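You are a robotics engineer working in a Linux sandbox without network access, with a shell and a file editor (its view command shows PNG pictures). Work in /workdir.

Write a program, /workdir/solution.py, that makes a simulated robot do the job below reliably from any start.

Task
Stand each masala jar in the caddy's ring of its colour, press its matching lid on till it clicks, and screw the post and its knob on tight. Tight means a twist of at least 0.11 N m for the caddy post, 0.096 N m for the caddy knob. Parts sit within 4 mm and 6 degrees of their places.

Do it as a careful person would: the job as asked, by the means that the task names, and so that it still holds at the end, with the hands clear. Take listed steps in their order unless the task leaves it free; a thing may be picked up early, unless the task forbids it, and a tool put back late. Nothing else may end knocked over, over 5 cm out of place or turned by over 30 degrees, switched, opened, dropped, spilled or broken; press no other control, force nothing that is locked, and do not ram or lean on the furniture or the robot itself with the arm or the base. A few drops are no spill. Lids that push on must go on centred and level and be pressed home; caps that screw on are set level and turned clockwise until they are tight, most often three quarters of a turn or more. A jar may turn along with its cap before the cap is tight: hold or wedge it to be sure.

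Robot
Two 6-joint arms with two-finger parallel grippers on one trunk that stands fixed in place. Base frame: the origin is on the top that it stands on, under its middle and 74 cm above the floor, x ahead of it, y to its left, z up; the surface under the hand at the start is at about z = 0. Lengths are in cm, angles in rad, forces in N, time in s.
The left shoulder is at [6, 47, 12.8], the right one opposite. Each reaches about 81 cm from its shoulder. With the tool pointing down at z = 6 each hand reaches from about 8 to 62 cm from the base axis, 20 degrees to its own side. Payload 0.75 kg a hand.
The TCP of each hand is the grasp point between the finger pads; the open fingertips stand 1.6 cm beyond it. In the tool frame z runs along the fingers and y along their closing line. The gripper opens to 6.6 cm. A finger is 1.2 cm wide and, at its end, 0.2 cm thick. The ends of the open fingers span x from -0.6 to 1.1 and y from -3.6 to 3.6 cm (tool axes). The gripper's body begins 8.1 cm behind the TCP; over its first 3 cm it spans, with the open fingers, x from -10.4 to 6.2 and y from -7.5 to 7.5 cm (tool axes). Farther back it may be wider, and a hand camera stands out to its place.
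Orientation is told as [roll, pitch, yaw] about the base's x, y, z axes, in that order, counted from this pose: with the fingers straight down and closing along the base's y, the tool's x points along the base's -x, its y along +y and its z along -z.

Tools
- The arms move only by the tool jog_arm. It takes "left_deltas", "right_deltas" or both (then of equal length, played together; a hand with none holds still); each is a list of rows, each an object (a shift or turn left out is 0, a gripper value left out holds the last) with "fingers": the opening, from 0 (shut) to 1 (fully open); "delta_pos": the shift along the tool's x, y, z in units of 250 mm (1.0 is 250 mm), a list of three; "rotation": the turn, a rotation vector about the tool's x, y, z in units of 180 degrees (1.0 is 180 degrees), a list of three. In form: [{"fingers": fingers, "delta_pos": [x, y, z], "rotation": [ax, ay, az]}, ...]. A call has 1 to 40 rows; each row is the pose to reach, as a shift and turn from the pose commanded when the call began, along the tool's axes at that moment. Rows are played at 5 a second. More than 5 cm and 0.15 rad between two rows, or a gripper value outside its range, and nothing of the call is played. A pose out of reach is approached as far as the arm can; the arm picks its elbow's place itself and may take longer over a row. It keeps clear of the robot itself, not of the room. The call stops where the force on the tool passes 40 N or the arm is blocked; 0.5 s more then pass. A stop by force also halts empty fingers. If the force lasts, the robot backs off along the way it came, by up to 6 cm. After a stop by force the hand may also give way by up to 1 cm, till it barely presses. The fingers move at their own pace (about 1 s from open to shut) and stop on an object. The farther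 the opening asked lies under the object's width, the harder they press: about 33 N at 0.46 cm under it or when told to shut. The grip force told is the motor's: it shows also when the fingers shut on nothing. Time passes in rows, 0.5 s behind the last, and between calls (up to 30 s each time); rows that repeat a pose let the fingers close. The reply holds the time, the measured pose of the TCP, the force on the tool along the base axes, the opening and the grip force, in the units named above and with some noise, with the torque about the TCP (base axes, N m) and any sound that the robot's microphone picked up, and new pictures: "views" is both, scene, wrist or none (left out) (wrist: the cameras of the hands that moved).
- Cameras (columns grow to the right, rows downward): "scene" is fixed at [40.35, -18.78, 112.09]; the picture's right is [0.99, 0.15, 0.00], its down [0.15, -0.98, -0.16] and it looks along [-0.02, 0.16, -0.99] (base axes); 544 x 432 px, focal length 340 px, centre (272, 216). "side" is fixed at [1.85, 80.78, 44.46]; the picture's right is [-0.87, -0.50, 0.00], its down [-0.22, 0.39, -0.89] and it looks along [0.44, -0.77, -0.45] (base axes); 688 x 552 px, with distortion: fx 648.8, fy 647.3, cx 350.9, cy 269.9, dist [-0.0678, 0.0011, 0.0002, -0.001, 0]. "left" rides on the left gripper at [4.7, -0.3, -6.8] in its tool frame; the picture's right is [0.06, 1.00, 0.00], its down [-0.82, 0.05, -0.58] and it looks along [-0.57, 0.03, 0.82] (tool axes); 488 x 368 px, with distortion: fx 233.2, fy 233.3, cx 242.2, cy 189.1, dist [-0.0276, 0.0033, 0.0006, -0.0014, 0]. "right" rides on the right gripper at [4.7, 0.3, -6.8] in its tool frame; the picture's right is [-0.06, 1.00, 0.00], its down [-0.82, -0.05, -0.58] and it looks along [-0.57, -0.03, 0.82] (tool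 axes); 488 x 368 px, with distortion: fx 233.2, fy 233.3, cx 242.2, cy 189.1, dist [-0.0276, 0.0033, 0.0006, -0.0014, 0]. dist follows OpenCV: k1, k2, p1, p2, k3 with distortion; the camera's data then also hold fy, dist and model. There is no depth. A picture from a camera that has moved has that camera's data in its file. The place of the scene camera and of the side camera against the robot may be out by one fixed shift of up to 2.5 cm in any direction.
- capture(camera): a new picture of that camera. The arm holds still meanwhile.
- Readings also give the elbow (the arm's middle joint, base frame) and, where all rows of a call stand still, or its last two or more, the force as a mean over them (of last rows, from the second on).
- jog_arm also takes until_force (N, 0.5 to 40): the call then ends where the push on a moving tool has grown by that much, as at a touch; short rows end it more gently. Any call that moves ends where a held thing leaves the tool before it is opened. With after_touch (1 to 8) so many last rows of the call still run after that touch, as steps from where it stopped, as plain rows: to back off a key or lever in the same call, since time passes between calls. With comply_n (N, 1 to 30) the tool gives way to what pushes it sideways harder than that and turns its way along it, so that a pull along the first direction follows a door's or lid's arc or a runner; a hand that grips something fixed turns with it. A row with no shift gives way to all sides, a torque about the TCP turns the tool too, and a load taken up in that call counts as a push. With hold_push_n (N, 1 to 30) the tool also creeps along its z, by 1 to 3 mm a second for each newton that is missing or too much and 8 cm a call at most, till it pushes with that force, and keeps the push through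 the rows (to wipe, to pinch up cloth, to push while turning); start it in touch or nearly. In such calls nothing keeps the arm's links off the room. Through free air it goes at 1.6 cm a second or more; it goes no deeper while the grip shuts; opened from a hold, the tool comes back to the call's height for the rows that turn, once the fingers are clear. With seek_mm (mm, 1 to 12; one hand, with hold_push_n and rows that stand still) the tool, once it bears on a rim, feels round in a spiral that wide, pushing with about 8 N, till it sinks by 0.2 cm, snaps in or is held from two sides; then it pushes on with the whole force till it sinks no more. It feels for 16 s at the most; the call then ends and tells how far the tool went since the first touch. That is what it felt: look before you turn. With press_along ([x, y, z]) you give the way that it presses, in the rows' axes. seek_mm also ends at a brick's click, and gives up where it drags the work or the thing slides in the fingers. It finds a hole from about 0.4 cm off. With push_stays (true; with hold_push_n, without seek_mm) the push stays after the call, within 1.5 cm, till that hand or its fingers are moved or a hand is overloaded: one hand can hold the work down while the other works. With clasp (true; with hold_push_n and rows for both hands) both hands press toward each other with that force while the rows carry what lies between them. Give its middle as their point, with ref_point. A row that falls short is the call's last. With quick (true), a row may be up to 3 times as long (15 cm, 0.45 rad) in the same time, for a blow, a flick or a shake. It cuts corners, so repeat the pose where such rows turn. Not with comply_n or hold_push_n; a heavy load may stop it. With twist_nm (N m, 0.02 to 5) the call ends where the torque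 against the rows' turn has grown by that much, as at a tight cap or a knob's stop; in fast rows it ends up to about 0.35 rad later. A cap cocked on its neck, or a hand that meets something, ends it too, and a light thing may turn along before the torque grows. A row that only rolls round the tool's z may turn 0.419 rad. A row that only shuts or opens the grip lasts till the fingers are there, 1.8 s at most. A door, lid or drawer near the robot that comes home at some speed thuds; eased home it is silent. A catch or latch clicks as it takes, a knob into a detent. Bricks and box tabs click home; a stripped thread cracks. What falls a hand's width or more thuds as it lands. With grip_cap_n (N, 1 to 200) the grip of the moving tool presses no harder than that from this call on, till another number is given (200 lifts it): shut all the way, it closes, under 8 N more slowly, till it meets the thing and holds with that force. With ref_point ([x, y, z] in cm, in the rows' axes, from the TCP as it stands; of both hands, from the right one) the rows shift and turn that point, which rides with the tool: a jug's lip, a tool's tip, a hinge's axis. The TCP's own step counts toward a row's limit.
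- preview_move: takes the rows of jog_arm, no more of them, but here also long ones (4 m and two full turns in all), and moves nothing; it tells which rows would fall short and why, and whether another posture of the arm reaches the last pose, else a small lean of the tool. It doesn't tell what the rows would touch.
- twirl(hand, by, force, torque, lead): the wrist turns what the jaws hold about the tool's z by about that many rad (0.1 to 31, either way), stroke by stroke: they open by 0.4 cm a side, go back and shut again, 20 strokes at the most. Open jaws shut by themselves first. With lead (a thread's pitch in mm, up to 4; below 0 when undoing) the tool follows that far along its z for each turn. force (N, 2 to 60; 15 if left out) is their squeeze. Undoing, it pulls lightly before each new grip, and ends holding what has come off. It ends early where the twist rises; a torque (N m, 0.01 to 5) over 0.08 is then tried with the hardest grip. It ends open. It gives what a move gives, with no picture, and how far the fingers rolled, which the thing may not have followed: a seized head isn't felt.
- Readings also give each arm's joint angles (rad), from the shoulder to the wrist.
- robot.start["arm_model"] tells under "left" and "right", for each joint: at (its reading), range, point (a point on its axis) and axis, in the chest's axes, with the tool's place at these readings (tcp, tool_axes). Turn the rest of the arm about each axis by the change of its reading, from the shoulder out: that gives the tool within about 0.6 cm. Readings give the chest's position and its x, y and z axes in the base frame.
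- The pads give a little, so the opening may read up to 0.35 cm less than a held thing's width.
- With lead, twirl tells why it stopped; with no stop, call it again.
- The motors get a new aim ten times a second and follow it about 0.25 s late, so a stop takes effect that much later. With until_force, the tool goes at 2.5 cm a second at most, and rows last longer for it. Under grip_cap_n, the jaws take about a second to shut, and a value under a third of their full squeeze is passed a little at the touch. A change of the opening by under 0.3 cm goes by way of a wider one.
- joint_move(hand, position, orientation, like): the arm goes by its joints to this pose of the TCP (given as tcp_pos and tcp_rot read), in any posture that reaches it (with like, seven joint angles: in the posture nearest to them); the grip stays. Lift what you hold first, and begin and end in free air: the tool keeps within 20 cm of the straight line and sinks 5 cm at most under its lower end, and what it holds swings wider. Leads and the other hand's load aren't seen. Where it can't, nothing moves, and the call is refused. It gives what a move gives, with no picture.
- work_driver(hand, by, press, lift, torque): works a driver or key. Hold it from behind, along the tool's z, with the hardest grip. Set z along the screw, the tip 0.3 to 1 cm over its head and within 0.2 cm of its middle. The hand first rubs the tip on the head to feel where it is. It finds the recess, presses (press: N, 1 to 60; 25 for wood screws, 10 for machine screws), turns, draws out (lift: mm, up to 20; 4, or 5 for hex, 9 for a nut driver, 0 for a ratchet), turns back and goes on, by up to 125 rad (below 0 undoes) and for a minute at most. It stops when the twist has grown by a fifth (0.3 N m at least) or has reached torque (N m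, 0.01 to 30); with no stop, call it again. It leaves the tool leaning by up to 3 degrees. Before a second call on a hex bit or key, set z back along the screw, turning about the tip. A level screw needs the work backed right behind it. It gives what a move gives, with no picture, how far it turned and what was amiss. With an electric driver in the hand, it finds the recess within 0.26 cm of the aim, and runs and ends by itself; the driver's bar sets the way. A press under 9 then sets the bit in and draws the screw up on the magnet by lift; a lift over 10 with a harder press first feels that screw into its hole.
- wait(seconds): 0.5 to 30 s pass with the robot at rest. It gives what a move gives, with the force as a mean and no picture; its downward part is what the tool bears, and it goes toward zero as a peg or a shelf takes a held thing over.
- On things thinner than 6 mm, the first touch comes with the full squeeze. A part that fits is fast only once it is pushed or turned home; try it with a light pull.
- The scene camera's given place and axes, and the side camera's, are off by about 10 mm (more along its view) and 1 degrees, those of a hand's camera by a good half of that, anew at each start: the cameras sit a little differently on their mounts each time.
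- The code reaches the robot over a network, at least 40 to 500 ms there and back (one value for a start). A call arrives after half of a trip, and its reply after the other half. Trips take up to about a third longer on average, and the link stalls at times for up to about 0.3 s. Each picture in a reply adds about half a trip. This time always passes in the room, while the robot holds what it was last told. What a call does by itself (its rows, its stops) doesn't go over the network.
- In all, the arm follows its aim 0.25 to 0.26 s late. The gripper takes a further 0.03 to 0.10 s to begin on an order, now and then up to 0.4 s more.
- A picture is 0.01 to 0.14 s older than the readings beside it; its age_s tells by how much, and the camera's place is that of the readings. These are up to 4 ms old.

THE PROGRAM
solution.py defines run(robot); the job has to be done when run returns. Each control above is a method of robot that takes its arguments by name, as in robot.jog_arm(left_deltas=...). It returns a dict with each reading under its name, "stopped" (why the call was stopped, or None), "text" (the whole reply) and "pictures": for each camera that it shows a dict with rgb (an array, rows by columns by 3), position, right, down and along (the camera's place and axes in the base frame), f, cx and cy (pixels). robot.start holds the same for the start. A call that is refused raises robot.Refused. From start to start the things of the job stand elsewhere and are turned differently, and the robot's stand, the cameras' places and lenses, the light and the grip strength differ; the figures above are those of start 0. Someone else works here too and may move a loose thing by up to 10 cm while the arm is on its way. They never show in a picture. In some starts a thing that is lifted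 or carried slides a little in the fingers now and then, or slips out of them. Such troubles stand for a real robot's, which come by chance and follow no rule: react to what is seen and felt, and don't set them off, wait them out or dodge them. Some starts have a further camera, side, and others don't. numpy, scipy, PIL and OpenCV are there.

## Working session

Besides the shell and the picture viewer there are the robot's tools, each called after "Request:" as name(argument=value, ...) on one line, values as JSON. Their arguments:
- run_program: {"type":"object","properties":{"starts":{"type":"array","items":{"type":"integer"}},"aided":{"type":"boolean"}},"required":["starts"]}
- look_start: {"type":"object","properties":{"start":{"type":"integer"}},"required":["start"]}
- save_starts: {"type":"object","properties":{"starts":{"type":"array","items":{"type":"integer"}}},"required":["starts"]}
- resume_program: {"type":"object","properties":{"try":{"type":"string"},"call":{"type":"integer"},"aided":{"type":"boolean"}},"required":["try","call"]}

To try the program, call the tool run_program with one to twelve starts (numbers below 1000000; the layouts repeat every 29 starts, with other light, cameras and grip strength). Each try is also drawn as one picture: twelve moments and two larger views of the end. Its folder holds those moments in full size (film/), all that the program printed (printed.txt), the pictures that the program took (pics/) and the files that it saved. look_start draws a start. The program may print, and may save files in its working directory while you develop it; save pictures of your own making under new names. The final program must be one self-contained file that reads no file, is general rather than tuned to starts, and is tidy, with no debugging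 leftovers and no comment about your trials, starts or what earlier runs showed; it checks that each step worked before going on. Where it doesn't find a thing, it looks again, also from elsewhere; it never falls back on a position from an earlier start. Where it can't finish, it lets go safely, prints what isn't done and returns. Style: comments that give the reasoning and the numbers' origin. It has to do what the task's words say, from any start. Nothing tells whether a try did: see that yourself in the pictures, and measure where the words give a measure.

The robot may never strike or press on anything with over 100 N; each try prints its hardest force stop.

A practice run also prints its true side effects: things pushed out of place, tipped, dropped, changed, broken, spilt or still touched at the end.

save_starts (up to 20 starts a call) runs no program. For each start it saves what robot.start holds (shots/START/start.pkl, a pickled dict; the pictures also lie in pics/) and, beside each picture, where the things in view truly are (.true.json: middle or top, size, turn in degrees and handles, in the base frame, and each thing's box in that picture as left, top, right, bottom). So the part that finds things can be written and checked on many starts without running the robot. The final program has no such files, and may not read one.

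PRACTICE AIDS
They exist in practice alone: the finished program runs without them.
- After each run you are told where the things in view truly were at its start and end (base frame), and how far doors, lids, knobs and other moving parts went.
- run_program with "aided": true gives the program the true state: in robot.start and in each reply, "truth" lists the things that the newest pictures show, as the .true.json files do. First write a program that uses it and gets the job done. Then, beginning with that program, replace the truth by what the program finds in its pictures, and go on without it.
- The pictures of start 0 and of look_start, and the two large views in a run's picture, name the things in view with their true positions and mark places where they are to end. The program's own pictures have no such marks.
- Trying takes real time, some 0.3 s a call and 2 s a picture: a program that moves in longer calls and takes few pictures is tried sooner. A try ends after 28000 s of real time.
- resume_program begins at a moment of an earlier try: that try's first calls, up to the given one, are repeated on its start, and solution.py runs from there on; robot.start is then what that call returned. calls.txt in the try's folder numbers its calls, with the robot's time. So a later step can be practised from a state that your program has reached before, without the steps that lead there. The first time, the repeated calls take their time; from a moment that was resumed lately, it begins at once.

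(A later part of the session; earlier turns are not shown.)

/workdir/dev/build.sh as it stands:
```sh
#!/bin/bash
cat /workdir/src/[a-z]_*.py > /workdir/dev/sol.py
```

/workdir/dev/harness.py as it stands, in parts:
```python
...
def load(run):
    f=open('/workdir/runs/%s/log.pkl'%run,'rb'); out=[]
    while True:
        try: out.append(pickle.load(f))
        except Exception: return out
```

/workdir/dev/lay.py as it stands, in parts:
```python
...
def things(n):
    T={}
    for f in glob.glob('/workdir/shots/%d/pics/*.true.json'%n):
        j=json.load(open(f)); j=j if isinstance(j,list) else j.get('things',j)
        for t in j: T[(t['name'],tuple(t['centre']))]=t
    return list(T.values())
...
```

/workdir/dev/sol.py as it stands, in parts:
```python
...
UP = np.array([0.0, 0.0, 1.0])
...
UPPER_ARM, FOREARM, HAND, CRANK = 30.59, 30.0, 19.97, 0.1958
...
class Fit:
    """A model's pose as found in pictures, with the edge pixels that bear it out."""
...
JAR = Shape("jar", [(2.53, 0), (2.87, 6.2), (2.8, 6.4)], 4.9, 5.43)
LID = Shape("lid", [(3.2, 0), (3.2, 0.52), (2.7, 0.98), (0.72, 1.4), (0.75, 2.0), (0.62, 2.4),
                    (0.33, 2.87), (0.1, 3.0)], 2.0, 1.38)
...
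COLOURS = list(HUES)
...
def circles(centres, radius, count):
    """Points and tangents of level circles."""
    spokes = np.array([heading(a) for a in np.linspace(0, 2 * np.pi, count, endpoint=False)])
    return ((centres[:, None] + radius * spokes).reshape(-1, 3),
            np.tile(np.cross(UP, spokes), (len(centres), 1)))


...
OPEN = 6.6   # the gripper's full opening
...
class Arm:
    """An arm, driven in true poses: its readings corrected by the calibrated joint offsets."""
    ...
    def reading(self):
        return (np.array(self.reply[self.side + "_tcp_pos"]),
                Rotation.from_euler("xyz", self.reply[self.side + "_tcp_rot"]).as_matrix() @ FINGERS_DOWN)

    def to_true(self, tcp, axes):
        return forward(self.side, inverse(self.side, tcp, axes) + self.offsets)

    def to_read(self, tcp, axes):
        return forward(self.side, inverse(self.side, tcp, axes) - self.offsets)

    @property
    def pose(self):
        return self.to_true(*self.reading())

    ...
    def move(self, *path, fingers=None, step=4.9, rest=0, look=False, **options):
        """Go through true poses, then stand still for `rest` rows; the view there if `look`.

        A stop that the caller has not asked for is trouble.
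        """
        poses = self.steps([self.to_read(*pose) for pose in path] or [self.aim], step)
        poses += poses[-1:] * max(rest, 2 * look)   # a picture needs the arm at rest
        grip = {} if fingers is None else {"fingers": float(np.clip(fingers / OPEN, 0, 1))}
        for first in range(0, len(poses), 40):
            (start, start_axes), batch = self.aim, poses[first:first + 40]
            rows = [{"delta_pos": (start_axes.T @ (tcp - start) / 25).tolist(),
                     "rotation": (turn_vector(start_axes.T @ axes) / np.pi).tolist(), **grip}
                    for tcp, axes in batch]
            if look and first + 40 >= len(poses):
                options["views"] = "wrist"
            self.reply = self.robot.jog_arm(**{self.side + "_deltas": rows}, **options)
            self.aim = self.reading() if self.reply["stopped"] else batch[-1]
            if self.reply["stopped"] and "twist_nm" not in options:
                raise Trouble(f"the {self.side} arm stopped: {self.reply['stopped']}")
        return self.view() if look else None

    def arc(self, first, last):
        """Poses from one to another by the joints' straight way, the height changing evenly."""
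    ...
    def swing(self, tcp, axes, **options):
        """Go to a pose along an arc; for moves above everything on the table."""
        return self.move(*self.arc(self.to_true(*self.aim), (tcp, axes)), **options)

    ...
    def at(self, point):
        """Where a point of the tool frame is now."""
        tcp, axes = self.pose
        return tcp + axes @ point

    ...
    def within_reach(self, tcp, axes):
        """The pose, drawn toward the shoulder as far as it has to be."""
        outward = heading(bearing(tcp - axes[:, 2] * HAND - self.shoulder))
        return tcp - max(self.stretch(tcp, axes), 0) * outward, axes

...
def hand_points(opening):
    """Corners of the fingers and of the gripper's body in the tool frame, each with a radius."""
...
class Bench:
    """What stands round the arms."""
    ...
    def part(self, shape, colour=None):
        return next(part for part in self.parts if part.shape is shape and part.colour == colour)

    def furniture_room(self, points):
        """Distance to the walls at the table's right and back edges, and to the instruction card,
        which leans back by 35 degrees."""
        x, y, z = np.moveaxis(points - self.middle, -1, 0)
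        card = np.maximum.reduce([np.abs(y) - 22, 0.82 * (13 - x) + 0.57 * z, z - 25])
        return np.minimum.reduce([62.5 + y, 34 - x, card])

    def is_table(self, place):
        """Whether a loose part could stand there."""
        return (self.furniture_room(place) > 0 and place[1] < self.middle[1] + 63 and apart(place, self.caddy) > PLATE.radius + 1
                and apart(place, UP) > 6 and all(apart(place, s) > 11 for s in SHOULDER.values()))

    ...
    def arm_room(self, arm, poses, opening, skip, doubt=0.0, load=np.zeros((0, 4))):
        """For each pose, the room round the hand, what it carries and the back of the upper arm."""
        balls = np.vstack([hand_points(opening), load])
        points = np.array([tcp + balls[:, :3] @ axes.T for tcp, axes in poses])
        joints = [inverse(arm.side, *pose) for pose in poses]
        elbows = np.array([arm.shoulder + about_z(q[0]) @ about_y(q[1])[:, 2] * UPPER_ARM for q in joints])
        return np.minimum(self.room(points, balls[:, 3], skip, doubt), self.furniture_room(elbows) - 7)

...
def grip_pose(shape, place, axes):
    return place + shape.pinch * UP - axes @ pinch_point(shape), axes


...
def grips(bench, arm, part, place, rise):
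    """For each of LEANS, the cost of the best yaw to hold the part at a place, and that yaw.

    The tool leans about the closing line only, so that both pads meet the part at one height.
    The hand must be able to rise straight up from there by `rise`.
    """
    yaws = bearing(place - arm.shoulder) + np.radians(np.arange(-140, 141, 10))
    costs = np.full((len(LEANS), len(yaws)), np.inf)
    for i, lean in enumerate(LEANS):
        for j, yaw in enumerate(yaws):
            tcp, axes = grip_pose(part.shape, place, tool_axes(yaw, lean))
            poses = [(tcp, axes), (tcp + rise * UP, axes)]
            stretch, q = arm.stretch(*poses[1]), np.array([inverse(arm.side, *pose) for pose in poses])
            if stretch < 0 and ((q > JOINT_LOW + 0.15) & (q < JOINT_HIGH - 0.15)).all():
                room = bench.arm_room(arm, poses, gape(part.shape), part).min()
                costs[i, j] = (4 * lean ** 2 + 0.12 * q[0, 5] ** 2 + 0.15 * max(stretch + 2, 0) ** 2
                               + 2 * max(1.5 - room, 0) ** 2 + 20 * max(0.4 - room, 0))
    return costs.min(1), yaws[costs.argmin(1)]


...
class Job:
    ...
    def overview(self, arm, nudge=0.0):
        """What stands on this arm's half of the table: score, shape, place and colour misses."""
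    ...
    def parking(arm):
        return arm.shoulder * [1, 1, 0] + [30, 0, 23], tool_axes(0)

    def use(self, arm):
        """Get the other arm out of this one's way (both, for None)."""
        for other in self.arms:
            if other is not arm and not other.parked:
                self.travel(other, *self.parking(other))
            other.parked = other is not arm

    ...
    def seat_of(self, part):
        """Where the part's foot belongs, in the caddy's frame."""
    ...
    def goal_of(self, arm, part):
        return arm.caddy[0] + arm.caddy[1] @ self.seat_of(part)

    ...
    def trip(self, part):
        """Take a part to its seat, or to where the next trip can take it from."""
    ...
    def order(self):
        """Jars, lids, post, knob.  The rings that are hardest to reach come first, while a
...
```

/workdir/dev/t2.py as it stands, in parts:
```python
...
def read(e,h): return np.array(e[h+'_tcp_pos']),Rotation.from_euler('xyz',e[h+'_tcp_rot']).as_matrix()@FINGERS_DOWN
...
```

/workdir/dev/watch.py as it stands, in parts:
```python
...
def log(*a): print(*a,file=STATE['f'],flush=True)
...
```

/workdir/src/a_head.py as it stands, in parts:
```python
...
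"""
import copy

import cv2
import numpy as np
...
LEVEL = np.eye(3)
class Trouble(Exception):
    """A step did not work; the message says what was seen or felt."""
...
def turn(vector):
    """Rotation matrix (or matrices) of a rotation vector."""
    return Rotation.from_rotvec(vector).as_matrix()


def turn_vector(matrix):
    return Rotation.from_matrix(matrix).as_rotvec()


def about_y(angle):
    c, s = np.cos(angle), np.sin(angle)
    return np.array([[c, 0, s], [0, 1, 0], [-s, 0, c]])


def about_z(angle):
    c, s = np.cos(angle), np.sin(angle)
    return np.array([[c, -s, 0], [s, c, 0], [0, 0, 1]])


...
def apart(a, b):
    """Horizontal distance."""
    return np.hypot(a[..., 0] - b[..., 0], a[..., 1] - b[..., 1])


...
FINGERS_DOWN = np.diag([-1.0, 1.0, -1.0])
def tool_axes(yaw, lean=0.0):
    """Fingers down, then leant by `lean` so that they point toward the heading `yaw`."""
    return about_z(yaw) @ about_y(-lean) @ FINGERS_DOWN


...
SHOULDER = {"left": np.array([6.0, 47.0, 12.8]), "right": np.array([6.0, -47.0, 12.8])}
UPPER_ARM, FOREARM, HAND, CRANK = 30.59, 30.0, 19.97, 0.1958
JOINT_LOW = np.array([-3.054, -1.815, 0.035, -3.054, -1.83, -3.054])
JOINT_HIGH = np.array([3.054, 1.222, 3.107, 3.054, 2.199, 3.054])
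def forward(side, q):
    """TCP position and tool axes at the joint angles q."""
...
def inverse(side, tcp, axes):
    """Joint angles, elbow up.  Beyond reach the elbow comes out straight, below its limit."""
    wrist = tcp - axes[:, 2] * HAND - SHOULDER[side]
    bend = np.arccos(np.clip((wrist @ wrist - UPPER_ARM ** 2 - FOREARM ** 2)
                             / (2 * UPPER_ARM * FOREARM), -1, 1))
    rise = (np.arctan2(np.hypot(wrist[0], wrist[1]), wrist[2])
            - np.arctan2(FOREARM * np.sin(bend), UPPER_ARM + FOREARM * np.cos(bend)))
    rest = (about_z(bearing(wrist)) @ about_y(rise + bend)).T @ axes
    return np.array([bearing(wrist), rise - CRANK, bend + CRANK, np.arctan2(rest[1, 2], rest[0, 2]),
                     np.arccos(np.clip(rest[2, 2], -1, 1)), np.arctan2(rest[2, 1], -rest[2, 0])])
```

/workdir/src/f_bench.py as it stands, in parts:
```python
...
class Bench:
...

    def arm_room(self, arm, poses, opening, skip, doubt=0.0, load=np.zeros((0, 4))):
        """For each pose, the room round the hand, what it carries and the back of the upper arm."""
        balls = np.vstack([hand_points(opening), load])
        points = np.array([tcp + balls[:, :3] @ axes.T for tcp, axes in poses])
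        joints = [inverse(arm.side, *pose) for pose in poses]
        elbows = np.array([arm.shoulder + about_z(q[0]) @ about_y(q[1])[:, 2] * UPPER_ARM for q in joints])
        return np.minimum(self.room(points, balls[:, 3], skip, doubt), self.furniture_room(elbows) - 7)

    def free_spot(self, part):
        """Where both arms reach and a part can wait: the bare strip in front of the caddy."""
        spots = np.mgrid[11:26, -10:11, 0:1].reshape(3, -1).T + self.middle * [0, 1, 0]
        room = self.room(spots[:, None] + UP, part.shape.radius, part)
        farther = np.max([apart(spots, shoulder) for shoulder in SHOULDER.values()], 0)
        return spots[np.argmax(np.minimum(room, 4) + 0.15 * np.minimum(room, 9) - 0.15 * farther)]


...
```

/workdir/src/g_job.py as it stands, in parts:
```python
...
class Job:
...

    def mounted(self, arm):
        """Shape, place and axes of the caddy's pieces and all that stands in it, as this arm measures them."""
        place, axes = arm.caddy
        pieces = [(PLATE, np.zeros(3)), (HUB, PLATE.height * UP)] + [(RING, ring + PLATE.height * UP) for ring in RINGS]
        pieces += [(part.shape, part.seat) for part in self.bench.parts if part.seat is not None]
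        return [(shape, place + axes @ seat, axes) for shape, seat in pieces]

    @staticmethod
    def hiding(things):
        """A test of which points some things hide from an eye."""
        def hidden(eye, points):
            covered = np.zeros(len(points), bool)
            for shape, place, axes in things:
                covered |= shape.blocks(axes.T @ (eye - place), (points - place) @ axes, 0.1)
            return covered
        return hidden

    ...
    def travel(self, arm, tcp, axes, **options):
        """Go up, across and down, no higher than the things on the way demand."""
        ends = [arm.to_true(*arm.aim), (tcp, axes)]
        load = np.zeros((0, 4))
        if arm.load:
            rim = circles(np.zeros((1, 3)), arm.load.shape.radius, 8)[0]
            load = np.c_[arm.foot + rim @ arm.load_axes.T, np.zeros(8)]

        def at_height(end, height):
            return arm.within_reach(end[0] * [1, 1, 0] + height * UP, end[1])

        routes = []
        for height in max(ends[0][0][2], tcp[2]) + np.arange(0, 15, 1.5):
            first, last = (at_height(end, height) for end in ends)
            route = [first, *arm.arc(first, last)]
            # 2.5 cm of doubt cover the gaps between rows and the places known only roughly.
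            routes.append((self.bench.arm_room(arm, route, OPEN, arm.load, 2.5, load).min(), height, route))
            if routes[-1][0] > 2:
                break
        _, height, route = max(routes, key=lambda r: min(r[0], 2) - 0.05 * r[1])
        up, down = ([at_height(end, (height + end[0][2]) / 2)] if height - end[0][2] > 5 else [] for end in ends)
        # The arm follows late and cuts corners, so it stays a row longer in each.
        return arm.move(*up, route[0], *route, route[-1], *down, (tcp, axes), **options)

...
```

```bash
cd /workdir; tail -n 9 runs/018_start8/replies.txt | cut -d'|' -f3- | cut -c1-420; cd dev; python3 - <<'EOF'
from watch import *
L=load('018_start8')
for e in L[-10:]:
    print(e['n'],e['right_joint angles'],e['right_elbow'])
job=pickle.load(open('/workdir/runs/018_start8/state_189.pkl','rb')); arm=job.arms[1]
print(np.degrees(arm.offsets), arm.aim[0])
print(arm.reply['text'][:100])
print(L[0].keys())
import json
S=pickle.load(open('/workdir/shots/8/start.pkl','rb'))
for j in S['arm_model']['right']['joints'] if isinstance(S['arm_model']['right'],dict) and 'joints' in S['arm_model']['right'] else [S['arm_model']['right']]: print(j)
p=job.bench.part(LID,'yellow'); axes=tool_axes(1.46,-.45)
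tcp,_=grip_pose(LID,p.place,axes); over=LID.height-LID.pinch+1.4
for t in (tcp,tcp+6*UP,tcp+over*UP-6*axes[:,2]): print(t,inverse('right',t,axes))
EOF
```

```text
 right hand out of reach, approached as far as the arm can: row 11 (row 11: joint 5 at its end (1 is at the shoulder); short by 3.2 cm and 0.122 rad)
 right hand out of reach, approached as far as the arm can: row 1 (row 1: joint 5 at its end (1 is at the shoulder); short by 4.5 cm and 0.0 rad)
 right hand out of reach, approached as far as the arm can: row 1 (row 1: joint 5 at its end (1 is at the shoulder); short by 2.5 cm and 0.0 rad)
 right hand out of reach, approached as far as the arm can: row 1 (row 1: joint 5 at its end (1 is at the shoulder); short by 2.4 cm and 0.087 rad)
 right hand out of reach, approached as far as the arm can: row 4 (row 4: joint 5 at its end (1 is at the shoulder); short by 3.7 cm and 0.087 rad)
 
 
 right hand out of reach, approached as far as the arm can: row 3 (row 3: joint 6 at its end (1 is at the shoulder); short by 2.2 cm and 0.105 rad)
 right hand out of reach, approached as far as the arm can: row 3 (row 3: joint 6 at its end (1 is at the shoulder); short by 2.8 cm and 0.07 rad) / the right upper arm leant on something, up to 46 N / hardest press of base, trunk or arm so far: 45 N / stops so far: 1 / stopped in row 4 (right hand): the arm was blocked (upper arm on something outside); the commanded pose is now the measured one
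190 [-0.017, -0.201, 0.0, 1.789, 0.07, 1.571, -0.014] [5.84, -46.74, 43.21]
191 [0.593, -0.122, 0.0, 1.264, 0.058, 2.19, -0.009] [8.04, -45.83, 43.2]
192 [0.595, -0.122, 0.0, 1.265, 0.056, 2.192, -0.009] [8.04, -45.83, 43.2]
193 [0.595, -0.122, 0.0, 1.265, 0.056, 2.196, -0.009] [7.91, -45.78, 43.47]
194 [0.576, -0.108, 0.0, 1.236, 0.07, 2.197, 0.017] [8.29, -45.41, 43.25]
195 [0.143, -0.031, 0.0, 1.201, 0.126, 2.196, -0.086] [11.16, -46.29, 42.89]
196 [0.937, -0.382, 0.0, 1.667, -0.037, 1.635, -1.326] [2.53, -51.66, 42.88]
197 [0.689, -0.377, 0.0, 1.581, -0.187, 1.389, -2.55] [1.63, -50.68, 42.94]
198 [0.419, -0.318, 0.0, 1.524, 0.061, 1.349, -3.054] [2.71, -48.6, 43.21]
199 [0.583, -0.52, 0.0, 1.731, 0.005, 1.337, -3.054] [-2.19, -51.94, 41.91]
[-0.     0.543 -0.218 -2.926 -1.057 -0.232] [ 35.457 -45.98   23.196]
t: 334.7
left_tcp_pos: [36.08, 47.53, 22.82]
left_tcp_rot: [0.023, 0.007, 0.042]
left_force: [0.4, 0
dict_keys(['stopped', 'text', 't', 'left_tcp_pos', 'left_tcp_rot', 'left_force', 'left_mean force', 'left_ft_torque', 'left_width', 'left_grip_force', 'left_joint angles', 'left_elbow', 'right_tcp_pos', 'right_tcp_rot', 'right_force', 'right_mean force', 'right_ft_torque', 'right_width', 'right_grip_force', 'right_joint angles', 'right_elbow', "left joints allow a turn about the tool's z of", 'chest position', 'chest axes', 'truth', 'pictures', 'arm_model', 'call', 'kw', 'tag', 'n'])
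{'at': [0.94876, 0.50841, 0.0, 0.88698, 0.0014, 1.76296, 0.94405], 'range': [[-3.05433, 3.05433], [-1.81514, 1.22173], [0.0, 0.0], [0.03491, 3.10669], [-3.05433, 3.05433], [-1.8326, 2.19911], [-3.05433, 3.05433]], 'point': [[6.0, -47.0, -4.8], [6.0, -47.0, 0.0], [6.0, -47.0, 0.0], [17.54, -30.9, 23.31], [29.01, -14.9, 26.8], [34.75, -6.89, 28.55], [34.64, -7.03, 18.07]], 'axis': [[0.0, 0.0, 1.0], [-0.8127, 0.5826, 0.0], [0.0, 0.0, 0.0], [-0.8127, 0.5826, 0.0], [0.5737, 0.8003, 0.1746], [-0.8129, 0.5824, 0.0014], [-0.0108, -0.0128, -0.9999]], 'slides': [False, False, False, False, False, False, False], 'tcp': [34.54, -7.15, 8.57], 'tool_axes': [[-0.9999, -0.0042, 0.0101], [-0.0044, 0.9999, -0.0127], [-0.01, -0.0128, -0.9999]]}
[  8.077 -28.894   3.172] [ 1.458  0.005  2.37  -0.001  1.216 -0.002]
[  8.077 -28.894   9.172] [ 1.458 -0.142  2.283 -0.001  1.451 -0.002]
[  8.366 -26.301  10.974] [ 1.458 -0.093  2.16  -0.001  1.525 -0.002]
```

View /workdir/runs/018_start8/film.png

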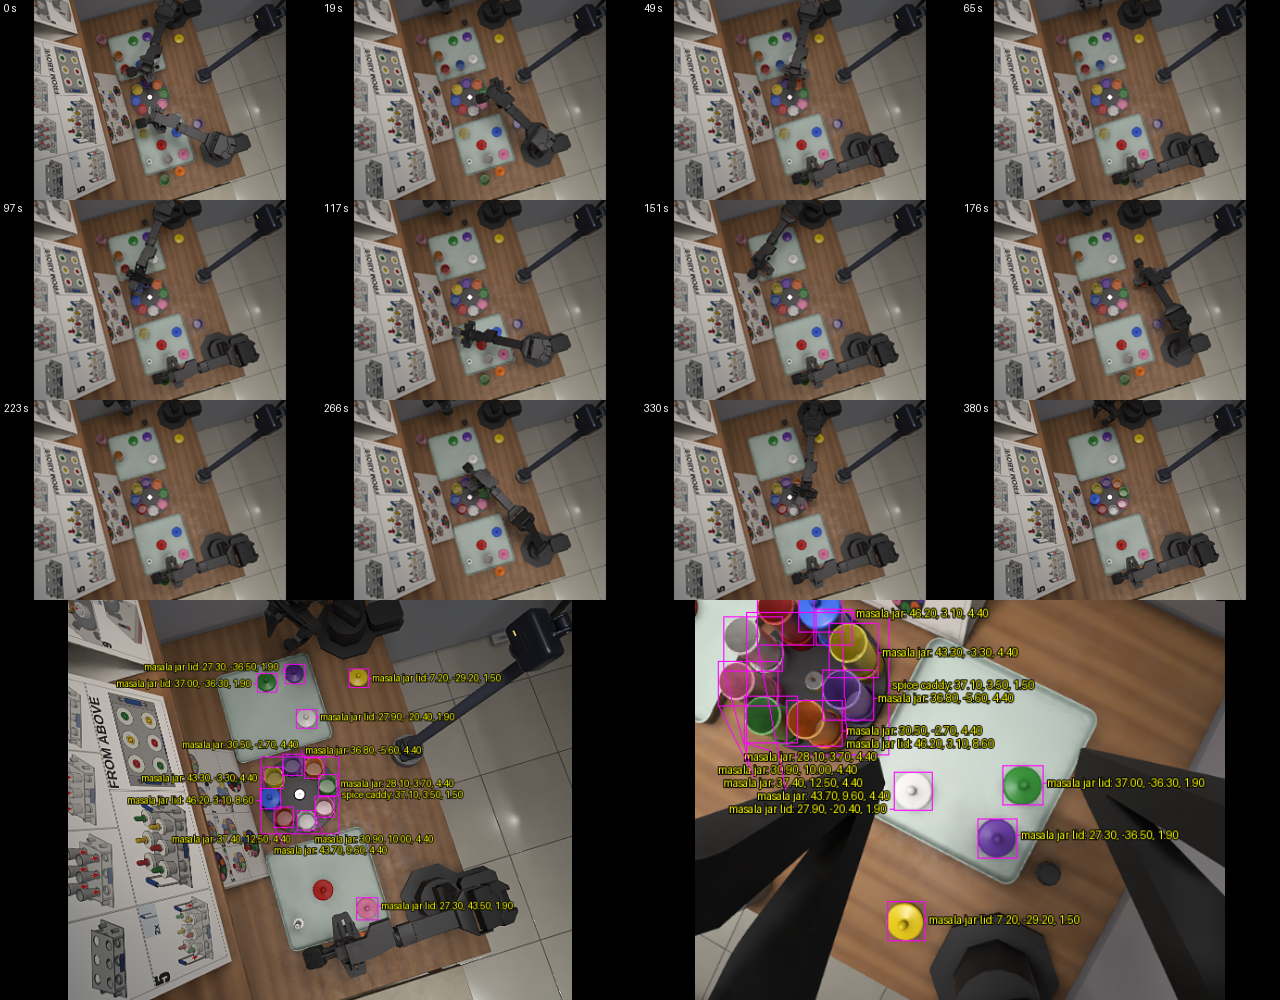

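```bash
cd /workdir; cat dev/t8.py dev/t9.py dev/lay.py; ls shots | head -40 | tr '\n' ' '; ls shots/8 shots/8/pics; head -c 900 shots/8/pics/*scene.true.json
```

```text
import sys; sys.path.insert(0,'/workdir/dev')
from dv import *
from harness import load
ims=[]
for run in sys.argv[1:]:
  log=load(run); S=5
  g=np.moveaxis(np.mgrid[45:-45:-1/S,75:-75:-1/S,0:1],0,-1)[:,:,0]; acc=[]
  for h in ('left','right'):
    arm=calibrated(log,h); V=[view_of(arm,e) for e in log if e['tag'] in('survey','cal') and h in e['pictures']]
    for v in V:
        W=g+arm.caddy[0]; at=v.project(W); ok=(sample(v.clear,at)>.5)&((W-v.eye)@v.axes[:,2]>5)&(np.linalg.norm(W-v.eye,axis=-1)<60)
        acc.append(np.where(ok[...,None],sample(v.rgb,at),np.nan).astype(np.float32))
  im=np.uint8(np.nan_to_num(np.nanmedian(acc,0)))[...,::-1].copy()
  for y in (65,-65,20,-20): cv2.line(im,((75-y)*S,0),((75-y)*S,90*S),(0,255,255),1)
  for x in (13,35): cv2.line(im,(0,(45-x)*S),(150*S,(45-x)*S),(0,255,255),1)
  ims.append(im)
mont(ims,2,'/workdir/tmp/m.jpg')
import sys; sys.path.insert(0,'/workdir/dev')
from dv import *
from harness import load
from lay import things
for run in sys.argv[1:]:
  log=load(run); T=things(int(run.split('start')[1])%29); finds=[]
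  for h in ('left','right'):
    E=[e for e in log if e['tag']=='survey' and h in e['pictures']]
    if not E: continue
    arm=calibrated(log,h); V=[view_of(arm,e) for e in E]; b=Bench(arm.caddy[0])
    F=[f for f in scan(V,(JAR,LID,POST,KNOB),*(([4,-8],[69,66]) if h=='left' else ([4,-72],[69,8]))) if b.is_table(f[2])]
    o=[]
    for sc,sh,p in F:
        t=min(T,key=lambda t:apart(np.array(t['centre']),p)); d=apart(np.array(t['centre']),p); ok=d<2.5 and t['name'].endswith(sh.name)
        m=colour_misses(part_colour(V,sh,p)); k=np.argsort(m)
        o.append('%s%s %.2f'%('' if ok else '?',sh.name,sc)+(' %s %.2f/%.2f'%(COLOURS[k[0]],m[k[0]],m[k[1]]) if sh in(JAR,LID) else '')+('' if ok else '(%.0f,%.0f)'%tuple(p[:2])))
    print(run,h,'; '.join(o[:14]))
import sys,json,glob; sys.path.insert(0,'/workdir/dev')
from dv import *
def things(n):
    T={}
    for f in glob.glob('/workdir/shots/%d/pics/*.true.json'%n):
        j=json.load(open(f)); j=j if isinstance(j,list) else j.get('things',j)
        for t in j: T[(t['name'],tuple(t['centre']))]=t
    return list(T.values())
if __name__=='__main__':
    im=np.full((800,1500,3),255,np.uint8); px=lambda p:(int(750-p[1]*10),int(750-p[0]*10))
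    for n in range(29):
        T=things(n); c=[np.array(t['centre']) for t in T if 'caddy' in t['name']]
        P=np.array([t['centre'] for t in T if 'jar' in t['name']])
        d=[apart(c[0],SHOULDER[s]) for s in SHOULDER] if c else [0,0]
        r=apart(P,SHOULDER['right']); k=r.argmin()
        print(n,len(T),c[0][:2] if c else None,'dist %.1f %.1f'%tuple(d),'nearest right r %.1f bearing %.0f'%(r[k],np.degrees(bearing(P[k]-SHOULDER['right']))),'ymin %.1f ymax %.1f'%(P[:,1].min(),P[:,1].max()),'mid',[tuple(p[:2]) for p in P.tolist() if abs(p[1])<15 and p[0]<28])
        for t in T:
            col=(0,0,0) if 'caddy' in t['name'] else (255,0,0) if 'lid' in t['name'] else (0,0,255)
            cv2.circle(im,px(t['centre']),8 if t['foot_top_z'][0]<.2 else 4,col,-1 if t['foot_top_z'][0]>.2 else 1)
    for s in SHOULDER.values(): cv2.circle(im,px(s),20,(0,128,0),2); cv2.circle(im,px(s),550,(0,128,0),1)
    cv2.imwrite('/workdir/tmp/lay.png',cv2.resize(im,None,fx=.6,fy=.6,interpolation=cv2.INTER_AREA))
0 1 10 11 12 13 14 15 16 17 18 19 2 20 21 22 23 24 25 26 27 28 3 4 5 6 7 8 9 shots/8:
pics
start.pkl

shots/8/pics:
000_left.json
000_left.png
000_left.true.json
000_right.json
000_right.png
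000_right.true.json
000_scene.json
000_scene.png
000_scene.true.json
000_side.json
000_side.png
000_side.true.json
{"time_s": 0.0, "things": [{"name": "spice caddy", "centre": [37.1, 3.5, 1.5], "size": [25.0, 25.0, 3.0], "yaw": -92.0, "tilt": 0, "foot_top_z": [0.0, 3.0], "box": [208, 169, 292, 252]}, {"name": "masala jar", "centre": [37.1, -17.5, 3.6], "size": [5.7, 5.7, 6.4], "yaw": -90.0, "tilt": 0, "foot_top_z": [0.4, 6.8], "box": [219, 129, 230, 145]}, {"name": "masala jar", "centre": [46.9, 24.5, 3.6], "size": [5.7, 5.7, 6.4], "yaw": -50.0, "tilt": 0, "foot_top_z": [0.4, 6.8], "box": [226, 278, 247, 299]}, {"name": "masala jar", "centre": [13.6, 28.4, 3.2], "size": [5.7, 5.7, 6.4], "yaw": 63.0, "tilt": 0, "foot_top_z": [0.0, 6.4], "box": [343, 257, 365, 278]}, {"name": "masala jar", "centre": [48.8, -27.3, 3.6], "size": [5.7, 5.7, 6.4], "yaw": 123.0, "tilt": 0, "foot_top_z": [0.4, 6.8], "box": [172, 110, 193, 134]}, {"name": "masala jar", "centre": [42.7, 54.1, 3.2], "size": [5.7, 5.7, 6.4], "ya
```

```bash
cd /workdir; python3 - <<'EOF'
def sub(f,a,b):
    s=open(f).read(); assert s.count(a)==1,(f,a[:60],s.count(a)); open(f,'w').write(s.replace(a,b))
d='src/d_arm.py'
sub(d,'''        return forward(self.side, inverse(self.side, tcp, axes) - self.offsets)
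''','''        """The pose to command, kept inside the joints' ranges: a row that fell short would leave
        the robot's commanded pose, from which all rows count, unknown."""
        joints = inverse(self.side, tcp, axes) - self.offsets
        return forward(self.side, np.clip(joints, JOINT_LOW + 0.04, JOINT_HIGH - 0.04))
''')
sub(d,'''            self.aim = self.reading() if self.reply["stopped"] else batch[-1]
            if self.reply["stopped"] and "twist_nm" not in options:
''','''            short = "out of reach" in self.reply["text"] or np.linalg.norm(self.reading()[0] - batch[-1][0]) > 5
            self.aim = self.reading() if self.reply["stopped"] or short else batch[-1]
            if short and not self.reply["stopped"]:
                raise Trouble(f"the {self.side} arm fell short of its aim")
            if self.reply["stopped"] and "twist_nm" not in options:
''')
sub('src/a_head.py','''JOINT_LOW = np.array([-3.054, -1.815, 0.035, -3.054, -1.83, -3.054])''','''JOINT_LOW = np.array([-3.054, -1.815, CRANK + 0.04, -3.054, -1.83, -3.054])   # the elbow stays bent''')
sub('src/a_head.py','Beyond reach the elbow comes out straight, below its limit.','Beyond reach the elbow comes out straight.')
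sub('src/f_bench.py','((q > JOINT_LOW + 0.15) & (q < JOINT_HIGH - 0.15)).all()','((q > JOINT_LOW + 0.12) & (q < JOINT_HIGH - 0.12)).all()')
EOF
bash dev/build.sh
cat > dev/dry.py <<'EOF'
"""Kinematic dry run: perfect perception, exact arm.  Checks limits and room along every row."""
import sys,pickle,io,contextlib,time; sys.path.insert(0,'/workdir/dev')
import sol; from sol import *
from lay import things
np.set_printoptions(precision=2,suppress=True,linewidth=200)
class Refused(Exception): pass
class Mock:
    Refused=Refused
    def __init__(s,n):
        s.start=pickle.load(open('/workdir/shots/%d/start.pkl'%(n%29),'rb')); s.r=dict(s.start); s.t=0; s.calls=0
        s.pose={h:(np.array(s.r[h+'_tcp_pos']),Rotation.from_euler('xyz',s.r[h+'_tcp_rot']).as_matrix()@FINGERS_DOWN) for h in SHOULDER}
        s.notes=[]; s.job=None; s.part=None; s.turned=0; s.worst=(9,''); s.high=0
    def jog_arm(s,views=None,twist_nm=None,grip_cap_n=None,**k):
        (key,rows),=k.items(); h=key.split('_')[0]; p0,a0=last=s.pose[h]; s.calls+=1; stopped=None
        arm=[a for a in s.job.arms if a.side==h][0]; stack=[]; f=sys._getframe(1)
        while f: stack.append(f.f_code.co_name); f=f.f_back
        who='/'.join(x for x in stack[::-1] if x not in('<module>','one','trip','move','swing','steer','centre','work','mount'))
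        assert len(rows)<=40
        for i,row in enumerate(rows):
            p,a=p0+a0@np.array(row['delta_pos'])*25,a0@turn(np.array(row['rotation'])*np.pi)
            assert np.linalg.norm(p-last[0])<5.0001 and np.linalg.norm(turn_vector(last[1].T@a))<.15001,(who,i)
            q=inverse(h,p,a); ql=inverse(h,*last)
            if (q<JOINT_LOW-[0,0,.03,0,0,0]).any() or (q>JOINT_HIGH).any() or np.abs(q-ql).max()>.6: s.notes.append('LIMIT %s %s %s %s'%(s.part and s.part.name,who,q,ql))
            if 'fingers' in row:
                w=row['fingers']*OPEN; s.r[h+'_width']=max(w,s.part.shape.width) if w<.01 else w
            b=s.job.bench
            if b is not None:
                tp=arm.to_true(p,a); load=np.zeros((0,4))
                if arm.load and 'travel' in who: load=np.c_[arm.foot+circles(np.zeros((1,3)),arm.load.shape.radius,8)[0]@arm.load_axes.T,np.zeros(8)]
                if arm.load and 'travel' in who and (i<3 or len(rows)-i<4): load=np.zeros((0,4))
                skip=s.part if (arm.load or 'travel' not in who) else None
                room=b.arm_room(arm,[tp],s.r[h+'_width'],skip,0,load)[0]
                s.worst=min(s.worst,(round(room,2),'%s %s row %d/%d'%(s.part and s.part.name,who,i,len(rows))))
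                if 'travel' in who and 'overview' not in who: s.high=max(s.high,p[2])
            last=p,a; s.t+=.2
            if 'screw' in who and 'regrip' not in who:
                s.turned+=.145
                if twist_nm and s.turned>17: stopped='twist'; break
            if 'screw' not in who: s.turned=0
        s.t+=.7+.2*(views is not None); s.pose[h]=last
        s.r[h+'_tcp_pos']=list(last[0]); s.r[h+'_tcp_rot']=list(Rotation.from_matrix(last[1]@FINGERS_DOWN).as_euler('xyz'))
        s.r[h+'_ft_torque']=list(-last[1][:,2]*(.04+max(s.turned-17,0)*.45)); s.r.update(stopped=stopped,text='heard: snap' if 'press_lid' in who else '',t=s.t)
        return dict(s.r)
class V: pass
def view(arm):
    v=V(); v.tcp,v.tool=arm.pose; v.eye=v.tcp; return v
def fit(views,outline,place,axes,*a,**k):
    f=Fit(place,axes); f.support=.9; f.count=200; f.spread=np.full(6,.01); return f
sol.Arm.view=view; sol.fit_outline=fit; Job.spot=lambda s,arm,part,view:True; sol.scan=lambda *a:[]
Job.measure_caddy=lambda s,arm,view,*a,**k:fit(0,0,*arm.caddy)
Job.measure_load=lambda s,arm,view,**k:(arm.load.shape,arm.at(arm.foot),LEVEL)
def one(n):
    g=np.random.default_rng(n); R=Mock(n); job=R.job=Job(R); T=things(n%29)
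    c=[t for t in T if 'caddy' in t['name']][0]; mid=np.array(c['centre'])*[1,1,0]; b=Bench(mid)
    for arm in job.arms: arm.offsets=np.radians(g.normal(size=6)*[.2,.6,.6,2,2,2]); arm.caddy=(mid,about_z(np.radians(c['yaw'])+(n>=29)*g.uniform(0,6.3)))
    job.arms[1].caddy=job.arms[0].caddy
    for sh in (JAR,LID):
        P=[np.r_[t['centre'][:2],t['foot_top_z'][0]] for t in T if t['name'].endswith(sh.name)]
        for p,i in zip(P,g.permutation(8)): b.part(sh,COLOURS[i]).place=p
    for p in b.parts:
        while p.place is None:
            x=np.array([g.uniform(6,58),mid[1]+g.choice([-1,1])*g.uniform(20,57),.2])
            if b.is_table(x) and b.furniture_room(x)>4 and min(apart(x,s) for s in SHOULDER.values())>16 and all(q.place is None or apart(q.place,x)>8.5 for q in b.parts): p.place=x
    job.arms[1].swing(*job.parking(job.arms[1])); job.bench=b
    for arm in job.arms:
        job.overview(arm); job.overview(arm,1); arm.swing(*job.parking(arm)); arm.parked=True
    R.t=0; trips=0; t=time.time()
    for part in job.order():
        R.part=part
        try:
            for k in range(4):
                if part.seat is None:
                    with contextlib.redirect_stdout(io.StringIO()): job.trip(part)
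                    trips+=1
            assert part.seat is not None
        except Trouble as e:
            R.notes.append('TROUBLE %s %s %s'%(part.name,part.place,e)); part.seat=job.seat_of(part); part.place=job.goal_of(job.arms[0],part)
            for a in job.arms: a.load=None
    job.use(None)
    print(n,'trips',trips,'t %.0f'%R.t,'calls',R.calls,'high %.0f'%R.high,'room',*R.worst,*['\n   '+x for x in R.notes[:3]],flush=True)
if __name__=='__main__':
    for n in range(int(sys.argv[1]),int(sys.argv[2])): one(n)
EOF
cd dev; (time python3 dry.py 0 8 > ../tmp/d0.txt 2>&1 & python3 dry.py 8 16 > ../tmp/d1.txt 2>&1; wait); cat ../tmp/d0.txt ../tmp/d1.txt
```

```text
0 trips 21 t 643 calls 366 high 34 room -0.08 None overview row 3/6
1 trips 20 t 635 calls 357 high 32 room 0.48 red lid bring_over/travel row 3/19
2 trips 22 t 663 calls 379 high 23 room 0.89 post bring_over/travel row 5/27
3 trips 23 t 701 calls 393 high 37 room -0.69 purple lid pick/travel row 14/20
4 trips 22 t 678 calls 382 high 36 room -1.77 orange lid pick/travel row 15/21
5 trips 24 t 744 calls 431 high 24 room -0.24 orange lid pick/travel row 8/14
6 trips 21 t 658 calls 367 high 37 room -0.19 white lid pick/travel row 13/19
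7 trips 21 t 633 calls 365 high 23 room 0.98 red lid let_go row 0/1
8 trips 22 t 687 calls 383 high 37 room -3.04 orange lid pick/travel row 16/22
9 trips 21 t 652 calls 367 high 36 room -0.08 red lid pick/travel row 10/16
10 trips 20 t 632 calls 358 high 37 room -0.08 None overview row 3/6
11 trips 19 t 597 calls 341 high 36 room -0.53 knob pick/travel row 16/22 
   TROUBLE green lid [ 10.9 -34.4   0. ] no hand can get at the green lid and its seat
12 trips 23 t 692 calls 393 high 24 room 1.06 purple jar bring_over/travel row 5/26
13 trips 21 t 673 calls 371 high 37 room -0.58 pink lid bring_over/travel row 3/29
14 trips 24 t 728 calls 406 high 37 room 0.04 purple jar pick/travel row 20/25
15 trips 23 t 712 calls 411 high 24 room 0.98 white lid let_go row 0/1
real	1m46.941s
user	1m46.107s
sys	0m0.128s
```

```bash
cd /workdir/dev; python3 - <<'EOF'
s=open('dry.py').read()
s=s.replace("""                s.worst=min(s.worst,(round(room,2),'%s %s row %d/%d'%(s.part and s.part.name,who,i,len(rows))))
""","""                if room<s.worst[0]: s.worst=(round(room,2),'%s %s row %d/%d %s'%(s.part and s.part.name,who,i,len(rows),why(b,arm,tp,s.r[h+'_width'],skip,load)))
""")
s=s.replace("class V: pass","""def why(b,arm,tp,w,skip,load):
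    balls=np.vstack([hand_points(w),load]); P=tp[0]+balls[:,:3]@tp[1].T; r=b.room(P[:,None],balls[:,3:],skip); k=r.argmin(); q=inverse(arm.side,*tp)
    el=arm.shoulder+about_z(q[0])@about_y(q[1])[:,2]*UPPER_ARM; e=b.furniture_room(el)-7
    if e<r[k]: return 'elbow %s q %s'%(el,q)
    near=[p.name for p in b.parts if p is not skip and apart(p.place,P[k])<p.shape.radius+balls[k,3]+r[k]+.1]
    return 'ball %s at %s furn %.1f %s'%(balls[k,:3],P[k],b.furniture_room(P[k]),near)
class V: pass""")
open('dry.py','w').write(s)
EOF
(for n in 3 4 5 13; do python3 dry.py $n $((n+1)); done > ../tmp/d0.txt 2>&1 & for n in 8 11 0 1; do python3 dry.py $n $((n+1)); done > ../tmp/d1.txt 2>&1; wait); cat ../tmp/d0.txt ../tmp/d1.txt
```

```text
3 trips 23 t 701 calls 393 high 37 room -0.69 purple lid pick/travel row 14/20 elbow [ -0.06 -52.69  42.24] q [ 0.75 -0.27  1.82  0.    1.53 -0.  ]
4 trips 22 t 678 calls 382 high 36 room -1.77 orange lid pick/travel row 15/21 elbow [ -3.46 -53.37  41.18] q [ 0.59 -0.38  1.95  0.09  1.23 -0.25]
5 trips 24 t 744 calls 431 high 24 room -0.24 orange lid pick/travel row 9/14 elbow [ -0.25 -57.24  40.94] q [ 1.02 -0.4   2.14 -0.    1.25 -0.  ]
13 trips 21 t 673 calls 371 high 37 room -0.58 pink lid bring_over/travel row 4/29 elbow [  1.58 -57.58  41.16] q [ 1.17 -0.38  2.28 -0.    1.69 -0.  ]
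8 trips 22 t 687 calls 383 high 37 room -3.04 orange lid pick/travel row 16/22 elbow [ -0.62 -55.04  41.56] q [ 0.88 -0.35  1.93  0.    1.21  0.  ]
11 trips 19 t 597 calls 341 high 36 room -0.53 knob pick/travel row 16/22 elbow [  2.21 -52.53  42.65] q [ 0.97 -0.22  1.77 -0.    1.6  -0.  ] 
   TROUBLE green lid [ 10.9 -34.4   0. ] no hand can get at the green lid and its seat
0 trips 21 t 643 calls 366 high 34 room -0.08 None overview row 3/6 ball [-12.    2.5 -14. ] at [ 32.13 -58.08  38.22] furn 0.6 []
1 trips 20 t 635 calls 357 high 32 room 0.48 red lid bring_over/travel row 3/19 elbow [  4.46 -57.32  41.56] q [ 1.42 -0.35  2.25  0.    1.69 -0.  ]
```

```bash
cd /workdir/dev; python3 - <<'EOF'
from watch import *
import glob
rows=[]
for d in sorted(glob.glob('/workdir/runs/0*')):
    run=d.split('/')[-1]
    if not os.path.exists(d+'/log.pkl'): continue
    L=load(run); n=int(run.split('start')[1])
    from lay import things
    mid=[t for t in things(n%29) if 'caddy' in t['name']][0]['centre']; wall=mid[1]-62.5
    for e in L:
        if 'right_joint angles' not in e: continue
        q=np.array(e['right_joint angles'])[[0,1,3,4,5,6]]
        el=SHOULDER['right']+about_z(q[0])@about_y(q[1]+CRANK)[:,2]*UPPER_ARM; co=SHOULDER['right']+about_z(q[0])@about_y(q[1])[:,2]*30
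        hit='upper arm' in e['text']
        if hit or el[1]-wall<9.5 or co[1]-wall<6: rows.append((el[1]-wall,run,e.get('n'),hit,q[:3],co[1]-wall,co))
for r in sorted(rows,key=lambda r:r[0])[:22]: print('%.1f'%r[0],*r[1:5],'%.1f'%r[5],r[6])
print([r for r in rows if r[3]])
EOF
```

```text
6.6 018_start8 199 True [ 0.583 -0.52   1.731] 3.8 [ -6.444 -55.206  38.835]
7.4 018_start8 196 False [ 0.937 -0.382  1.667] 3.0 [ -0.623 -56.011  40.638]
8.5 018_start8 197 False [ 0.689 -0.377  1.581] 5.0 [ -2.525 -54.021  40.693]
[(np.float64(6.6353731548329975), '018_start8', 199, True, array([ 0.583, -0.52 ,  1.731]), np.float64(3.7935645883239886), array([ -6.444, -55.206,  38.835]))]
```

```bash
cd /workdir; ls runs/005*/ | head -20; grep -n -i -B1 -A1 "upper arm" runs/005*/*.txt | cut -c1-400 | head -12
python3 - <<'EOF'
def sub(f,a,b):
    s=open(f).read(); assert s.count(a)==1,(f,a[:60],s.count(a)); open(f,'w').write(s.replace(a,b))
def between(f,a,b,new):
    s=open(f).read(); i=s.index(a); j=s.index(b,i); open(f,'w').write(s[:i]+new+s[j:])
f='src/f_bench.py'; g='src/g_job.py'
between(f,'    def arm_room(','    def free_spot','''    def elbow_room(self, arm, poses):
        """For each pose, the room round the elbow, whose housing stands out 7.3 cm.  It swings
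        back toward the wall when the hand comes near its shoulder."""
        joints = [inverse(arm.side, *pose) for pose in poses]
        return self.furniture_room(np.array(
            [arm.shoulder + about_z(q[0]) @ about_y(q[1] + CRANK)[:, 2] * UPPER_ARM for q in joints])) - 7.3

    def arm_room(self, arm, poses, opening, skip, doubt=0.0, load=np.zeros((0, 4))):
        """For each pose, the room round the hand, what it carries and the elbow."""
        balls = np.vstack([hand_points(opening), load])
        points = np.array([tcp + balls[:, :3] @ axes.T for tcp, axes in poses])
        return np.minimum(self.room(points, balls[:, 3], skip, doubt), self.elbow_room(arm, poses))

''')
between(g,'        def at_height(end, height):','    @staticmethod\n    def upright','''        def raised(end, by):
            return arm.within_reach(end[0] + by * UP, end[1]) if by else end

        best = (np.inf,)
        for rises in sorted(itertools.product(range(0, 15, 2), repeat=2), key=sum):
            if best[0] <= 0.03 * sum(rises):
                break
            first, last = map(raised, ends, rises)
            route = [first, *arm.arc(first, last)]
            # 2.5 cm of doubt cover the gaps between rows and the places known only roughly.
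            room = self.bench.arm_room(arm, route, OPEN, arm.load, 2.5, load).min()
            cost = max(2 - room, 0) + 0.03 * sum(rises)
            if cost < best[0]:
                best = cost, rises, route
        _, rises, route = best
        up, down = ([raised(end, by / 2)] if by > 5 else [] for end, by in zip(ends, rises))
        # The arm follows late and cuts corners, so it stays a row longer in each.
        return arm.move(*up, route[0], *route, route[-1], *down, (tcp, axes), **options)

''')
sub('src/a_head.py','import copy\n','import copy\nimport itertools\n')
sub(g,'''        """Go up, across and down, no higher than the things on the way demand."""''','''        """Go up, across and down, at each end no higher than the things on the way demand."""''')
s=open('dev/dry.py').read()
s=s.replace("el=arm.shoulder+about_z(q[0])@about_y(q[1])[:,2]*UPPER_ARM; e=b.furniture_room(el)-7","el=tp[0]; e=b.elbow_room(arm,[tp])[0]")
open('dev/dry.py','w').write(s)
EOF
bash dev/build.sh; cd dev
time (for n in 3 4 5 13; do python3 dry.py $n $((n+1)); done > ../tmp/d0.txt 2>&1 & for n in 8 11 0 1; do python3 dry.py $n $((n+1)); done > ../tmp/d1.txt 2>&1; wait); cat ../tmp/d0.txt ../tmp/d1.txt
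```

```text
runs/005_start0/:
calls.txt
film
film.png
log.pkl
pics
printed.txt
solution.py

runs/005_start1/:
calls.txt
film
film.png
log.pkl
pics
printed.txt
solution.py
runs/005_start0/printed.txt-28-right cal 10 rows 3.0s sim 3.5s real err [ 0.019  0.125 -0.43 ] [-0.544  0.106 -0.238] F [3.4, 4.7, 0.2] w 6.6 None
runs/005_start0/printed.txt:29:right cal 6 rows 2.0s sim 3.1s real err [ 1.075  1.311 -0.73 ] [-0.856 -0.177 -0.112] F [0.0, -1.2, -2.6] w 6.6 stopped in row 6 (right hand): the arm was blocked (upper arm on something outside); the commanded pose is now the measured one
runs/005_start0/printed.txt-30-right  5 rows 1.9s sim 1.5s real err [ 0.705  1.408 -0.26 ] [0.287 0.274 0.077] F [-2.6, -1.7, -2.0] w 6.6 None
3 trips 23 t 687 calls 393 high 25 room 0.22 None overview row 3/6 ball [-12.    2.5 -14. ] at [ 32.13 -58.08  38.22] furn 0.9 []
4 trips 22 t 665 calls 382 high 23 room -0.18 None overview row 3/6 ball [-12.    2.5 -14. ] at [ 32.13 -58.08  38.22] furn 0.5 []
5 trips 24 t 731 calls 431 high 25 room 0.91 orange jar bring_over/travel row 7/24 ball [0.3  1.7  6.62] at [62.1  20.39 15.25] furn 0.9 []
13 trips 21 t 660 calls 371 high 25 room -1.15 green lid bring_over/travel row 6/23 ball [-0.54 -2.36  4.03] at [ 60.21 -22.35  15.28] furn -1.1 []
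8 trips 22 t 672 calls 383 high 28 room 0.22 None overview row 3/6 ball [-12.    2.5 -14. ] at [ 32.13 -58.08  38.22] furn 0.9 []
11 trips 21 t 636 calls 368 high 25 room 0.22 None overview row 3/6 ball [-12.    2.5 -14. ] at [ 32.13 -58.08  38.22] furn 0.9 []
0 trips 21 t 635 calls 366 high 29 room -1.05 white jar bring_over/travel row 6/20 ball [1.06 2.   6.45] at [64.13 24.75 15.78] furn -1.1 []
1 trips 20 t 622 calls 357 high 30 room 1.04 orange lid let_go row 0/1 ball [-0.3  -1.73  1.62] at [26.19  2.45  8.69] furn 21.4 ['orange jar'] 
   LIMIT green lid pick/travel [ 0.88  0.51  1.04 -0.    1.61  0.03] [ 0.85  0.83  0.43 -0.    2.    0.03]
real	0m57.538s
user	1m50.419s
sys	0m0.335s
```

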